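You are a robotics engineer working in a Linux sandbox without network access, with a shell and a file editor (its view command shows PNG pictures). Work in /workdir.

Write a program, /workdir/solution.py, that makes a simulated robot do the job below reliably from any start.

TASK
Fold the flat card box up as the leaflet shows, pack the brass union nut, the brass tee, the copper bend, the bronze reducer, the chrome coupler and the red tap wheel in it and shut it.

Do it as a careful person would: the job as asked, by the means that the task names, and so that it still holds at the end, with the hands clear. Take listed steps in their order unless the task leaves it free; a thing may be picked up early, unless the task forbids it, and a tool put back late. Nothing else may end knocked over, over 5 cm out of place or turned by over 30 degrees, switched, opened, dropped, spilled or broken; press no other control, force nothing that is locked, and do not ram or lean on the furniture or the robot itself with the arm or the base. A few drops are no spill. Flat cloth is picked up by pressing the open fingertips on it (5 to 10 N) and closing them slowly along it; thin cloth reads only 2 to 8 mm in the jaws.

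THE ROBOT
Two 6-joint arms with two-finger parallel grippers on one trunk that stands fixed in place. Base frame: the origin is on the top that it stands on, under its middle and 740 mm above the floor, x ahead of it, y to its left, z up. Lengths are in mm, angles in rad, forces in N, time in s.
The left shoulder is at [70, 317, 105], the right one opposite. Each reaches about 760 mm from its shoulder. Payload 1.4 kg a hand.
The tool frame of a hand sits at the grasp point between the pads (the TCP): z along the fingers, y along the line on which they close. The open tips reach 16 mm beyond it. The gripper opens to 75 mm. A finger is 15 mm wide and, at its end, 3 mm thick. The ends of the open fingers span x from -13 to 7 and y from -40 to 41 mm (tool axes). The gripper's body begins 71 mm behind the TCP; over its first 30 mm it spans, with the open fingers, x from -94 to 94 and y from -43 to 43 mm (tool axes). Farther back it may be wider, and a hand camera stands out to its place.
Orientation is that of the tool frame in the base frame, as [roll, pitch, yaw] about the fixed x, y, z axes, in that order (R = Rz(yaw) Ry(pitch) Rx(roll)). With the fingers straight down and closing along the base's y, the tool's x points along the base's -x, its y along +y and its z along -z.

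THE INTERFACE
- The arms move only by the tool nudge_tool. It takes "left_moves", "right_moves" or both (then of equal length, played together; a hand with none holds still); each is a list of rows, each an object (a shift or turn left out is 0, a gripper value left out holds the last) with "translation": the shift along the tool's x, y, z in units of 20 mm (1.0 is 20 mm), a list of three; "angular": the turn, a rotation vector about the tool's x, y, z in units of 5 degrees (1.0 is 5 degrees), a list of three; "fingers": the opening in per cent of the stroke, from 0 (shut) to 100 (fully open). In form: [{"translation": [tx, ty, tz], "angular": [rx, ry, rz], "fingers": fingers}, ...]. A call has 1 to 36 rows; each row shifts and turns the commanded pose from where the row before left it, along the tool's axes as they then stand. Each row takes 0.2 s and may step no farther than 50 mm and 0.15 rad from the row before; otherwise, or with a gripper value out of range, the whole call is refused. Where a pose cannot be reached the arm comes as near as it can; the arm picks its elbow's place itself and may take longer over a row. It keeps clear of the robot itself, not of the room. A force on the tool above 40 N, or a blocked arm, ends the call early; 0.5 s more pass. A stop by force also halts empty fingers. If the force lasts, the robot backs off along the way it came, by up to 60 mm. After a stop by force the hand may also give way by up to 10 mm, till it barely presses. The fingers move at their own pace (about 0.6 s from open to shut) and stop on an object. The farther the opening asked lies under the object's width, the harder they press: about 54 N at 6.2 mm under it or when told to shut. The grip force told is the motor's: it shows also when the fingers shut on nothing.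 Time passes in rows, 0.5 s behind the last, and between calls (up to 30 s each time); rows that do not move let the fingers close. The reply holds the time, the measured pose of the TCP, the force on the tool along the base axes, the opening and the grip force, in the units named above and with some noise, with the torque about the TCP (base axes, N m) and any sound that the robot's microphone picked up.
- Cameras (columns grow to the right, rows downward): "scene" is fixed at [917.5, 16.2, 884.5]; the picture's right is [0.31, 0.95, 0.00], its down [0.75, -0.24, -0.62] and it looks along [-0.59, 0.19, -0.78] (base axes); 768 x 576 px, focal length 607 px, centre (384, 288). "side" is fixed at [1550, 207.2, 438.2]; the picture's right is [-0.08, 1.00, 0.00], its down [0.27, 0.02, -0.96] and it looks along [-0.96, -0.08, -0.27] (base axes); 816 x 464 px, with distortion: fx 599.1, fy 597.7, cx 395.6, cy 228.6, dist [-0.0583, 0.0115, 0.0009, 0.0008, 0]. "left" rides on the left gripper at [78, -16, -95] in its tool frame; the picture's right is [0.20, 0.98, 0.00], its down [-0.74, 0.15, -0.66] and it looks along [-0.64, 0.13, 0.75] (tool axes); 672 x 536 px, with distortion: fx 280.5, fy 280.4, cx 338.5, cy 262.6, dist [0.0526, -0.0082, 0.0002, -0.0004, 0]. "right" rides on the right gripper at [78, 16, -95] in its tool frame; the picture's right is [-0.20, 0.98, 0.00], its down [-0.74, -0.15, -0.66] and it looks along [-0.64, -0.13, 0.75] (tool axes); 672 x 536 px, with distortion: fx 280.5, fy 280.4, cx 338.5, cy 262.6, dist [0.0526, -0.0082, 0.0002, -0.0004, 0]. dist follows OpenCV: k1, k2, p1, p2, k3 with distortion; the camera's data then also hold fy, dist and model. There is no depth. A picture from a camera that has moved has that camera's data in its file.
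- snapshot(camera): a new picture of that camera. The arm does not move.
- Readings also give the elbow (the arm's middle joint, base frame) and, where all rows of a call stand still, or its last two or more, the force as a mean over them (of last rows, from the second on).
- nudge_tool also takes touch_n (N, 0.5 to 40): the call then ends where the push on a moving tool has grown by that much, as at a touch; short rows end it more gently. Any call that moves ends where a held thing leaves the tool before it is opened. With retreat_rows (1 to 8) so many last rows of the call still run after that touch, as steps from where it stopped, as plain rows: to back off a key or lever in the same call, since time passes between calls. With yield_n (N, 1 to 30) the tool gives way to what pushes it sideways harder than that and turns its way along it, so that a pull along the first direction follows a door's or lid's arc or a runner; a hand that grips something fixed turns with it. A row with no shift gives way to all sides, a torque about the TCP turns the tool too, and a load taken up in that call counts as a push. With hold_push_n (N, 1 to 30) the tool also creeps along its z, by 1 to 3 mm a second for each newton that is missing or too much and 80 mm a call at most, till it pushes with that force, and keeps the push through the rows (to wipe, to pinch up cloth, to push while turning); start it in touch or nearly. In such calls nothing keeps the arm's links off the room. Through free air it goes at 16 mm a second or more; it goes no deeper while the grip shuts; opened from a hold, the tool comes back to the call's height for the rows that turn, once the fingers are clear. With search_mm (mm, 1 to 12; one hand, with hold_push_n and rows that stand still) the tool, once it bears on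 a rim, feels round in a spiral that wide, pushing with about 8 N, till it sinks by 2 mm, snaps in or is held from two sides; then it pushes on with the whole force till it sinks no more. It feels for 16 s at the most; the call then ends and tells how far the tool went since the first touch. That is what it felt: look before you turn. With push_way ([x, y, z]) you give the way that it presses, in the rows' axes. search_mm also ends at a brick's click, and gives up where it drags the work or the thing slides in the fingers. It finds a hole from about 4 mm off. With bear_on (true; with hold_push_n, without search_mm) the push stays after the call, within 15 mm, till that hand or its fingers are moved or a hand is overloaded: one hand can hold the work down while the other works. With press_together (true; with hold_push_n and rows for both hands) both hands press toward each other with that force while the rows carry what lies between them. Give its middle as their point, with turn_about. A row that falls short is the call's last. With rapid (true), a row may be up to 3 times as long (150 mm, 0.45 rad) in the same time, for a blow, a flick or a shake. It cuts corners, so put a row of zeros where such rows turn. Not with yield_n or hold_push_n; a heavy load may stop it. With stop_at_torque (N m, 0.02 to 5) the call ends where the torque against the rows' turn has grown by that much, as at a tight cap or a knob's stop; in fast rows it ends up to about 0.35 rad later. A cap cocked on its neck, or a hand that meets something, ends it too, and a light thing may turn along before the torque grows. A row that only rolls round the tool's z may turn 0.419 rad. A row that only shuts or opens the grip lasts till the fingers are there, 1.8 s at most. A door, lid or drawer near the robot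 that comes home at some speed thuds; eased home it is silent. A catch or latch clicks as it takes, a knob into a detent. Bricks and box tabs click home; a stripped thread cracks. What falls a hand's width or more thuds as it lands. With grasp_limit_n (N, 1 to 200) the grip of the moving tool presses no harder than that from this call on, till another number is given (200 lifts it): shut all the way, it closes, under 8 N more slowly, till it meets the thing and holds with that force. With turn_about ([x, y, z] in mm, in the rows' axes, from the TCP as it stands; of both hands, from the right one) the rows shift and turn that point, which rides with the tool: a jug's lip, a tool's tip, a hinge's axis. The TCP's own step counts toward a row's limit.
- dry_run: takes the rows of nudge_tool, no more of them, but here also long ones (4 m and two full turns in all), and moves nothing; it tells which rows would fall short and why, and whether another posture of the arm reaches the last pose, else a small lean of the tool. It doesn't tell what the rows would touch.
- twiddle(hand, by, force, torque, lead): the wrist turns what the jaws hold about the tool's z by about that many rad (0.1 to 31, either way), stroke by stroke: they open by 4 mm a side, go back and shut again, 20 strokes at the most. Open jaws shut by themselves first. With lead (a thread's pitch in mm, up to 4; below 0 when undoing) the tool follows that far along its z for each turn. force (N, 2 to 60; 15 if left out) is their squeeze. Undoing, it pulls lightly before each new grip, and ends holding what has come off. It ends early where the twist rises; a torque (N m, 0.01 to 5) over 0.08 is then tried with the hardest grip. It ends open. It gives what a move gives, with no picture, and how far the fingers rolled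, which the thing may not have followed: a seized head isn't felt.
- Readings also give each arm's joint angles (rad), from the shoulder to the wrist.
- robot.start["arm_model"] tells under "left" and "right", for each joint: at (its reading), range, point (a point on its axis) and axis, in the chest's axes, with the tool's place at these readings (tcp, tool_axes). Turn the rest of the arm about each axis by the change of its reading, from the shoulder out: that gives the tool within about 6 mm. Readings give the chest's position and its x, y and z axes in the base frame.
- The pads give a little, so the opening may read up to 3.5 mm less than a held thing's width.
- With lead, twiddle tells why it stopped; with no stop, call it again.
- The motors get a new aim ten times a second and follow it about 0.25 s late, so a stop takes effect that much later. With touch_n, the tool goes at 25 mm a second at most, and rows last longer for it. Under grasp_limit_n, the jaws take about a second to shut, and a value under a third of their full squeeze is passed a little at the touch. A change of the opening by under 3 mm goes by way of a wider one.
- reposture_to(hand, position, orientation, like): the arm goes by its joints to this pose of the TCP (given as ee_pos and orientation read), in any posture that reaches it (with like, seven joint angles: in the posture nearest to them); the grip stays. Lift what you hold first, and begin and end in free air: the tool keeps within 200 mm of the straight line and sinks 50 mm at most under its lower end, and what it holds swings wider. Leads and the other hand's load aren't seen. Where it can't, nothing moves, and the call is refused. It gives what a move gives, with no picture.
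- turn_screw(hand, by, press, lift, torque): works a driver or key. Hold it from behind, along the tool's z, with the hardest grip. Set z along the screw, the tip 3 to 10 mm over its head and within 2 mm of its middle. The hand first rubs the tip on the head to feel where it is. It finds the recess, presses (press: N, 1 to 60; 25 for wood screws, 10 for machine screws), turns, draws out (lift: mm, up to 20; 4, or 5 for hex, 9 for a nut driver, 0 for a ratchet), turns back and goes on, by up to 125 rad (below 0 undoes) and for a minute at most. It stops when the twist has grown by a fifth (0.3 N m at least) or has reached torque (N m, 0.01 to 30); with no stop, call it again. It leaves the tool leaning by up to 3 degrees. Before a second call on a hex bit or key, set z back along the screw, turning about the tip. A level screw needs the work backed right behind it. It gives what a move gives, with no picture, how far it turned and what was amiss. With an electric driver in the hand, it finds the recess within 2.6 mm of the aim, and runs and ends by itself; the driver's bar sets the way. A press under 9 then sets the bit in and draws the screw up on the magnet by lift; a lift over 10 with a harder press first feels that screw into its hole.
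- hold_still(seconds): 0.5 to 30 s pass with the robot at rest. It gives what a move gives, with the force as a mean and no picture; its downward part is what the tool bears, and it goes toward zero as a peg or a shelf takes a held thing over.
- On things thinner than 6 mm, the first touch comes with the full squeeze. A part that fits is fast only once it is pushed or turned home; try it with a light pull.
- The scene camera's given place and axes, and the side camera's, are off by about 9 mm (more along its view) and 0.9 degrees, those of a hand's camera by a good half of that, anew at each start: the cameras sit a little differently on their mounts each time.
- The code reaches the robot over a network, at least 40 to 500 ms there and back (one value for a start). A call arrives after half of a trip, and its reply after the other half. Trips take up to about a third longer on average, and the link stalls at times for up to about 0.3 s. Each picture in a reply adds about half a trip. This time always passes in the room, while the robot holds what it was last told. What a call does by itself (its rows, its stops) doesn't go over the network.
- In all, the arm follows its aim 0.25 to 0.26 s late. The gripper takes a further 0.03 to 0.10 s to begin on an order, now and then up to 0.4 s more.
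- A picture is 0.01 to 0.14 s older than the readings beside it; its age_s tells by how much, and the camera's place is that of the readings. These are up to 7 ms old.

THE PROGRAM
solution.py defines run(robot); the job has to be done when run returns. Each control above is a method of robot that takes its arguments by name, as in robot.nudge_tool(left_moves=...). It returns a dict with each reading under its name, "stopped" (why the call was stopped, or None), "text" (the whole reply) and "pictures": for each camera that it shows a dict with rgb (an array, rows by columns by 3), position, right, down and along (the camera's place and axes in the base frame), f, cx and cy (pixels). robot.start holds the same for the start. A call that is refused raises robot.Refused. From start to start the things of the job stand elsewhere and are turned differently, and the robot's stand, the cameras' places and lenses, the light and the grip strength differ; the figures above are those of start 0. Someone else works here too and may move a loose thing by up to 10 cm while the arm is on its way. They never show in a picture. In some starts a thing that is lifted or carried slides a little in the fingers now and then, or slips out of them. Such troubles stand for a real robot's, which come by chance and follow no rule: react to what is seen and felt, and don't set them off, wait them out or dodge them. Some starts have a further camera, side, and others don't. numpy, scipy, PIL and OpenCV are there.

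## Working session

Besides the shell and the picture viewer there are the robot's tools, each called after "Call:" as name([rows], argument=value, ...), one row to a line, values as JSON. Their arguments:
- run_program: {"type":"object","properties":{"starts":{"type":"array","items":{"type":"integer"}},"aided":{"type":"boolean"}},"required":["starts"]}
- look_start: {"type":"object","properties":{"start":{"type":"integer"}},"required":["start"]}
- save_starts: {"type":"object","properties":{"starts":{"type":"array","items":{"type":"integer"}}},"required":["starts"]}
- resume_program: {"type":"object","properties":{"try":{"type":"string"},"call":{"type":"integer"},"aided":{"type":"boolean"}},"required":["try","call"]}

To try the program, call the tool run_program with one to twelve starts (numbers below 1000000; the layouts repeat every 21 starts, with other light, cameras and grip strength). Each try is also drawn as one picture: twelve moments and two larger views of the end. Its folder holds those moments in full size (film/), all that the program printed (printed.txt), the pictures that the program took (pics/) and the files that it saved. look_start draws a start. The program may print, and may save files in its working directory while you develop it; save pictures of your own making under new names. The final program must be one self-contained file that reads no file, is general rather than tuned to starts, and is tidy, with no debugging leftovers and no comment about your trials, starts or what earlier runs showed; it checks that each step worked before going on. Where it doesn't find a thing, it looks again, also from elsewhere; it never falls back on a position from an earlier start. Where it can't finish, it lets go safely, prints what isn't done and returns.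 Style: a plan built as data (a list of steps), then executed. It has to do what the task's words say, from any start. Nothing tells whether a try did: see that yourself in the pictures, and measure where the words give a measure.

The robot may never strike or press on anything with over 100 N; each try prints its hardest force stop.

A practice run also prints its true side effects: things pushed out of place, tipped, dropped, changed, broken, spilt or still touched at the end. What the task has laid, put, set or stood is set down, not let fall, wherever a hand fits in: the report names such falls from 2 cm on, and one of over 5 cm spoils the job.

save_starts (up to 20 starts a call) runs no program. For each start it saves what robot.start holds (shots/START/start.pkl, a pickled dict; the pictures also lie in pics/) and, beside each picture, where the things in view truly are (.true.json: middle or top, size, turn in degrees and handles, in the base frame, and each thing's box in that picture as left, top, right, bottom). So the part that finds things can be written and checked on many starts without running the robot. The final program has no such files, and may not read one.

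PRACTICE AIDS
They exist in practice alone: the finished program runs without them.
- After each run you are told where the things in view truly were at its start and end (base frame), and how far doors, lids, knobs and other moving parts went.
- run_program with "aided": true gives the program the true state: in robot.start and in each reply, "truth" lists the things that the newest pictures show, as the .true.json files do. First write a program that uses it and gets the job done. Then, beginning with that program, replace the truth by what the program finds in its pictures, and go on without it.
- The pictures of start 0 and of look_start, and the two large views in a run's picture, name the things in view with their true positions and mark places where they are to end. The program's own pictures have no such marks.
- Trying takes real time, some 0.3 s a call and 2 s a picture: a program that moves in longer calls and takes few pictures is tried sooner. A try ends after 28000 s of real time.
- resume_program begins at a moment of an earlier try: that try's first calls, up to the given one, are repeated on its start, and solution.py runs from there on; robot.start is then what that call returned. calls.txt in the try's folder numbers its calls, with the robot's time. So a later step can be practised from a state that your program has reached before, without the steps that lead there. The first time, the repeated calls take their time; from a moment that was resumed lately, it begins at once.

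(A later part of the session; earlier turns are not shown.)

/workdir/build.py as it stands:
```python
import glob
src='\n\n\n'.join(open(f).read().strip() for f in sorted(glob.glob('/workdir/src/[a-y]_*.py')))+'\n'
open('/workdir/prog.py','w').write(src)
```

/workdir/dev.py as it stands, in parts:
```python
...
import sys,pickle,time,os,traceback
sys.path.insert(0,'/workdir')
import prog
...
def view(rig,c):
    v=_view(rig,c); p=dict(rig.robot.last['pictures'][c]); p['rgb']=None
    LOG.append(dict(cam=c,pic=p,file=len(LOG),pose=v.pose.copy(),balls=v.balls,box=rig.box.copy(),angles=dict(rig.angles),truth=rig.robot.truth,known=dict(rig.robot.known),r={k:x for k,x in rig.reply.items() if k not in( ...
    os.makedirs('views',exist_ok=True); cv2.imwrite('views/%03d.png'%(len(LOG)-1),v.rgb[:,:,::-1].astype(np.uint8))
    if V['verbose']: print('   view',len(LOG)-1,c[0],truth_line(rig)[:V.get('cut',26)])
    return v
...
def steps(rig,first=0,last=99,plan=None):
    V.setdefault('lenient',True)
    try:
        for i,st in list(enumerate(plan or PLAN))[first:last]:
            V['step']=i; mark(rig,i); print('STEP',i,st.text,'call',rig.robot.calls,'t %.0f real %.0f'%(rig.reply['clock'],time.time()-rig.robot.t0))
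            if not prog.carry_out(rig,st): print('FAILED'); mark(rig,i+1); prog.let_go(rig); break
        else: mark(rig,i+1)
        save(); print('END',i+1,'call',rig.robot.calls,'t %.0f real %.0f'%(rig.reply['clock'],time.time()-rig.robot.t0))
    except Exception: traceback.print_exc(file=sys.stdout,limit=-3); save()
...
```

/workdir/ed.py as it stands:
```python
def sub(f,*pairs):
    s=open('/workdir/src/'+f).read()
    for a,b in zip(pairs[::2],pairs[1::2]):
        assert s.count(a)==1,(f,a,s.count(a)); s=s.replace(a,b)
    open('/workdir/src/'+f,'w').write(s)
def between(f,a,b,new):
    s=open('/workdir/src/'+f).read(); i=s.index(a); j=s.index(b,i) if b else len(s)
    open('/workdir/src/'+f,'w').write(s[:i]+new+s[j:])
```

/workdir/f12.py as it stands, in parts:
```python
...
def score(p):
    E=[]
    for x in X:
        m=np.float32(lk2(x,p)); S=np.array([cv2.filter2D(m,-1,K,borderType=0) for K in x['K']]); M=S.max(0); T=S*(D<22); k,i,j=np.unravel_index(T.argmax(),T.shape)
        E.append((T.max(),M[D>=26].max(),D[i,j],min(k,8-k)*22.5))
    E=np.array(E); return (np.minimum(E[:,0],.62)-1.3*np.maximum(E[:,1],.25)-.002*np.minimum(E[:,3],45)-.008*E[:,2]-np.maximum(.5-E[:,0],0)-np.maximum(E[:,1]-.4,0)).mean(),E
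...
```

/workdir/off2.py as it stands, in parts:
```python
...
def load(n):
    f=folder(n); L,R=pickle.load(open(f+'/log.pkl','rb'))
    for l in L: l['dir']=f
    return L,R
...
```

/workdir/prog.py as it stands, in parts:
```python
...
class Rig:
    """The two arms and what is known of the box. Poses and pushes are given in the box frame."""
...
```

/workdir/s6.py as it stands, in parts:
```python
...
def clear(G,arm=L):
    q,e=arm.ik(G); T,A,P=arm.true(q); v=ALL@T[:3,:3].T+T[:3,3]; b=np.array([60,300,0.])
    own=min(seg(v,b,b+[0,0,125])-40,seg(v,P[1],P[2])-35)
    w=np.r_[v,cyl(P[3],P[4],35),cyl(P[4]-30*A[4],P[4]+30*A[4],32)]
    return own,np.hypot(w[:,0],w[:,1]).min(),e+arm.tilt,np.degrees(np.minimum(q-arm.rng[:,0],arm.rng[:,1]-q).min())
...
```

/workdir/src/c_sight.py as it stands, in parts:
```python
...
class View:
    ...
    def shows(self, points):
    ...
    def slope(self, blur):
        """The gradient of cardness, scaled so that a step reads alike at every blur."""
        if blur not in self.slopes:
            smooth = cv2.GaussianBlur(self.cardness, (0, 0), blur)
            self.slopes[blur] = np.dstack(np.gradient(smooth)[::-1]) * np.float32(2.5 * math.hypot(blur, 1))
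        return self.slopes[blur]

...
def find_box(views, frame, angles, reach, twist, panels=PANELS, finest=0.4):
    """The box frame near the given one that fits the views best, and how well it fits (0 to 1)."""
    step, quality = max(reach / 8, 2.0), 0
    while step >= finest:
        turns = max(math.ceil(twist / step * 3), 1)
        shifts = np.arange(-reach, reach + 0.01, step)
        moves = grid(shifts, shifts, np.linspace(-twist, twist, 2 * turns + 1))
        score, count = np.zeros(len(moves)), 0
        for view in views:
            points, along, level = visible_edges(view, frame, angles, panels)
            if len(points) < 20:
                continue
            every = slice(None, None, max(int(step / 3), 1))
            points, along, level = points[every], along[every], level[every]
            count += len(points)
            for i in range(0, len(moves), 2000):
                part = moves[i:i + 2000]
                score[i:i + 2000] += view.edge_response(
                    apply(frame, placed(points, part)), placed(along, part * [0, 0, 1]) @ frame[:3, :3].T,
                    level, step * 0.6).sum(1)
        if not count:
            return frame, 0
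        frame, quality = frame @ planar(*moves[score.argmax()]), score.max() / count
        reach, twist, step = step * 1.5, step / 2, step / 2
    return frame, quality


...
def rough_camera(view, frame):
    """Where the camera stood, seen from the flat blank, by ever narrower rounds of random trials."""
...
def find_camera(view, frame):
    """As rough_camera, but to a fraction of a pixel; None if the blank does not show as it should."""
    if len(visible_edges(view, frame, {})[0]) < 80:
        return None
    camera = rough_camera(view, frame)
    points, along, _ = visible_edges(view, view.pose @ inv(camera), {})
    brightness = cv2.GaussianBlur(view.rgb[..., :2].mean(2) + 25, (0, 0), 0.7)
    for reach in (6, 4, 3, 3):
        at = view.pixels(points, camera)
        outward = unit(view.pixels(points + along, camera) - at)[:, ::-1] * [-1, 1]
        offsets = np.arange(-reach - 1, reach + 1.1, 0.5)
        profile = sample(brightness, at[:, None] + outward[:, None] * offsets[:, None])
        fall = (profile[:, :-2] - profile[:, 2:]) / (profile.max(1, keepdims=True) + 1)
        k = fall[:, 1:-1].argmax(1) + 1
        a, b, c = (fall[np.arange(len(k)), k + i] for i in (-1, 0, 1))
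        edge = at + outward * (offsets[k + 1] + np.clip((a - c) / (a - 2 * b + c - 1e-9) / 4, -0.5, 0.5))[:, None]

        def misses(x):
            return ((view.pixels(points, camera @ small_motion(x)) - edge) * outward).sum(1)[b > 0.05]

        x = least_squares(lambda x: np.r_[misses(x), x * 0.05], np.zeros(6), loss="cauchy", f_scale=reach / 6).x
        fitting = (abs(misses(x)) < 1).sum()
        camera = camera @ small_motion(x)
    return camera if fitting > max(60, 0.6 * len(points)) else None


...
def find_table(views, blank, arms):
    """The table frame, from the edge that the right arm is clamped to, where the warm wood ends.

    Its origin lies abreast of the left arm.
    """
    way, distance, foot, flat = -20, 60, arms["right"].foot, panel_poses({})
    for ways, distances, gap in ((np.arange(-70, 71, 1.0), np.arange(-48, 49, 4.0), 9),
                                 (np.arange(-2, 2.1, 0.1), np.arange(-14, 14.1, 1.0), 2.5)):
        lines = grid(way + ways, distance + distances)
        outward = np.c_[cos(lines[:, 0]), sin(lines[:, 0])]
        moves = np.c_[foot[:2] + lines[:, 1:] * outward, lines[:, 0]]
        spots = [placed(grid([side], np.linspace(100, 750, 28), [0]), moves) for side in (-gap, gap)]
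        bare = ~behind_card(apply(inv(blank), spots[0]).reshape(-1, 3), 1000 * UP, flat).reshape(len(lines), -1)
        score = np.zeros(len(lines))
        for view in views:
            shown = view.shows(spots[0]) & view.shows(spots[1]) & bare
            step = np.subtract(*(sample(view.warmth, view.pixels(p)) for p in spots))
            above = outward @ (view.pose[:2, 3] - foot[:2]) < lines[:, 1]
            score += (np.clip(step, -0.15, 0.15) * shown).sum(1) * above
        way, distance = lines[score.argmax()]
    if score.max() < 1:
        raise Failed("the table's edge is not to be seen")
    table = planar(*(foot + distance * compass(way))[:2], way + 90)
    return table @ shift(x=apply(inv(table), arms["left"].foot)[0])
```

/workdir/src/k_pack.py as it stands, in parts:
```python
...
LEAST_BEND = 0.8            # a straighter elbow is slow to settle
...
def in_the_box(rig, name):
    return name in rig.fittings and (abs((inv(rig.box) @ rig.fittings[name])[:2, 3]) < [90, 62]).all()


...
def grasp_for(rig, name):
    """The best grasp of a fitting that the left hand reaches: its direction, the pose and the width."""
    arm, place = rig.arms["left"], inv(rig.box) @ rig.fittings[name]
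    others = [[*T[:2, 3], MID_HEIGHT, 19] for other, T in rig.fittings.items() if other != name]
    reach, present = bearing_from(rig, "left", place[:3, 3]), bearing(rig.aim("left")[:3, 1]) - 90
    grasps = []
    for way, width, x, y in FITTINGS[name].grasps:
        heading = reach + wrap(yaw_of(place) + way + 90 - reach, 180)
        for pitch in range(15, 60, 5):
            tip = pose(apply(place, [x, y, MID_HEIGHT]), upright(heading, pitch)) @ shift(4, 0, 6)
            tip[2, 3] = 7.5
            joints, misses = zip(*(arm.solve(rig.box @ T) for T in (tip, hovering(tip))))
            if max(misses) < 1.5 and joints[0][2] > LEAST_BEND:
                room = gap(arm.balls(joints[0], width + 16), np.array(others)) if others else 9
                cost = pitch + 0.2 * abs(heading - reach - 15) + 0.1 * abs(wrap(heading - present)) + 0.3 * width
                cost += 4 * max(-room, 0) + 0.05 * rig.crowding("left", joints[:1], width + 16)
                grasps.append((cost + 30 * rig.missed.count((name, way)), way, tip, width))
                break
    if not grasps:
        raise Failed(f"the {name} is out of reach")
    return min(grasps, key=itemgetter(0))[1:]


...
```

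```bash
cd /workdir; cat > /tmp/e.py <<'E'
import sys; sys.path.insert(0,'/workdir')
from ed import *
sub('c_sight.py','''            for i in range(0, len(moves), 2000):
                part = moves[i:i + 2000]
                score[i:i + 2000] += view''','''            for i in range(0, len(moves), 300):
                part = moves[i:i + 300]
                score[i:i + 300] += view''',
'''        if blur not in self.slopes:
            smooth = cv2.GaussianBlur(self.cardness, (0, 0), blur)
            self.slopes[blur] = np.dstack(np.gradient(smooth)[::-1]) * np.float32(2.5 * math.hypot(blur, 1))
''','''        if blur not in self.slopes:
            smooth = cv2.GaussianBlur(self.cardness, (0, 0), blur)
            self.slopes[blur] = np.dstack(np.gradient(smooth)[::-1]) * np.float32(2.5 * math.hypot(blur, 1))
''',
'''    camera = rough_camera(view, frame)
''','''    camera = rough_camera(view, frame)
    view.slopes.clear()
''',
'''            shown = view.shows(spots[0]) & view.shows(spots[1]) & bare
''','''            shown = np.vstack([view.shows(part).all(0) for part in np.array_split(spots, 20, axis=1)]) & bare
''')
sub('k_pack.py','joints[0][2] > LEAST_BEND','min(q[2] for q in joints) > LEAST_BEND')
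E
python3 /tmp/e.py; python3 build.py
sed -i "s/'t %.0f real %.0f'%(rig.reply\['clock'\],time.time()-rig.robot.t0))\$/'t %.0f real %.0f mem %d'%(rig.reply['clock'],time.time()-rig.robot.t0,__import__('resource').getrusage(0).ru_maxrss\/1000))/" dev.py; grep -n "mem %d" dev.py | cut -c1-80
cat > /tmp/q.py <<'E'
import sys; sys.path.insert(0,'/workdir')
from dev import *
class Rb: start=pickle.load(open('/workdir/shots/0/start.pkl','rb'))
import glob
for d in sorted(glob.glob('runs/080*'))+sorted(glob.glob('runs/079*')):
    M=pickle.load(open(d+'/marks.pkl','rb'))
    if 23 not in M: continue
    rig=Rig(Rb); rig.__dict__.update(pickle.loads(M[23])[0]); V['rig']=rig; V['verbose']=False; o=[]
    for n in rig.fittings:
        if in_the_box(rig,n): continue
        try: w,T,_=prog.grasp_for(rig,n); o.append('%s r%.0f p%.0f'%(n.split()[-1],norm((rig.box@T)[:2,3]-rig.arms['left'].foot[:2]),np.degrees(np.arccos(-T[2,2]))))
        except Failed as e: o.append(str(e))
    print(d,o)
E
python3 /tmp/q.py
```

```text
90:            V['step']=i; mark(rig,i); print('STEP',i,st.text,'call',rig.robot
93:        save(); print('END',i+1,'call',rig.robot.calls,'t %.0f real %.0f mem 
runs/080_start1 ['tee r478 p15', 'bend r437 p15', 'reducer r580 p35', 'coupler r542 p30', 'wheel r522 p25']
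runs/080_start10 ['tee r385 p15', 'bend r346 p15', 'reducer r482 p15', 'coupler r444 p15', 'wheel r412 p15']
runs/080_start11 ['tee r458 p15', 'bend r475 p15', 'reducer r529 p25', 'coupler r530 p25', 'wheel r542 p25']
runs/080_start3 ['tee r385 p15', 'bend r431 p15', 'reducer r396 p15', 'coupler r429 p15', 'wheel r478 p15']
runs/080_start4 ['tee r450 p15', 'bend r384 p15', 'reducer r525 p25', 'coupler r462 p15', 'wheel r403 p15']
runs/080_start7 ['tee r432 p15', 'bend r476 p15', 'reducer r447 p15', 'coupler r480 p15', 'wheel r525 p25']
runs/080_start9 ['tee r482 p20', 'bend r527 p25', 'reducer r386 p15', 'coupler r430 p15', 'wheel r481 p15']
runs/079_start1 ['tee r487 p15', 'bend r438 p15', 'reducer r585 p35', 'coupler r557 p30', 'wheel r508 p20']
runs/079_start13 ['tee r400 p15', 'bend r464 p15', 'reducer r380 p15', 'coupler r429 p15', 'wheel r484 p15']
runs/079_start17 ['tee r385 p15', 'bend r313 p15', 'reducer r449 p15', 'coupler r384 p15', 'wheel r325 p15']
runs/079_start2 ['tee r411 p15', 'bend r465 p15', 'reducer r399 p15', 'coupler r448 p15', 'wheel r501 p20']
runs/079_start5 ['tee r430 p15', 'bend r497 p20', 'reducer r388 p15', 'coupler r453 p15', 'wheel r505 p20']
runs/079_start8 ['tee r410 p15', 'bend r352 p15', 'reducer r440 p15', 'coupler r379 p15', 'wheel r322 p15']
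```

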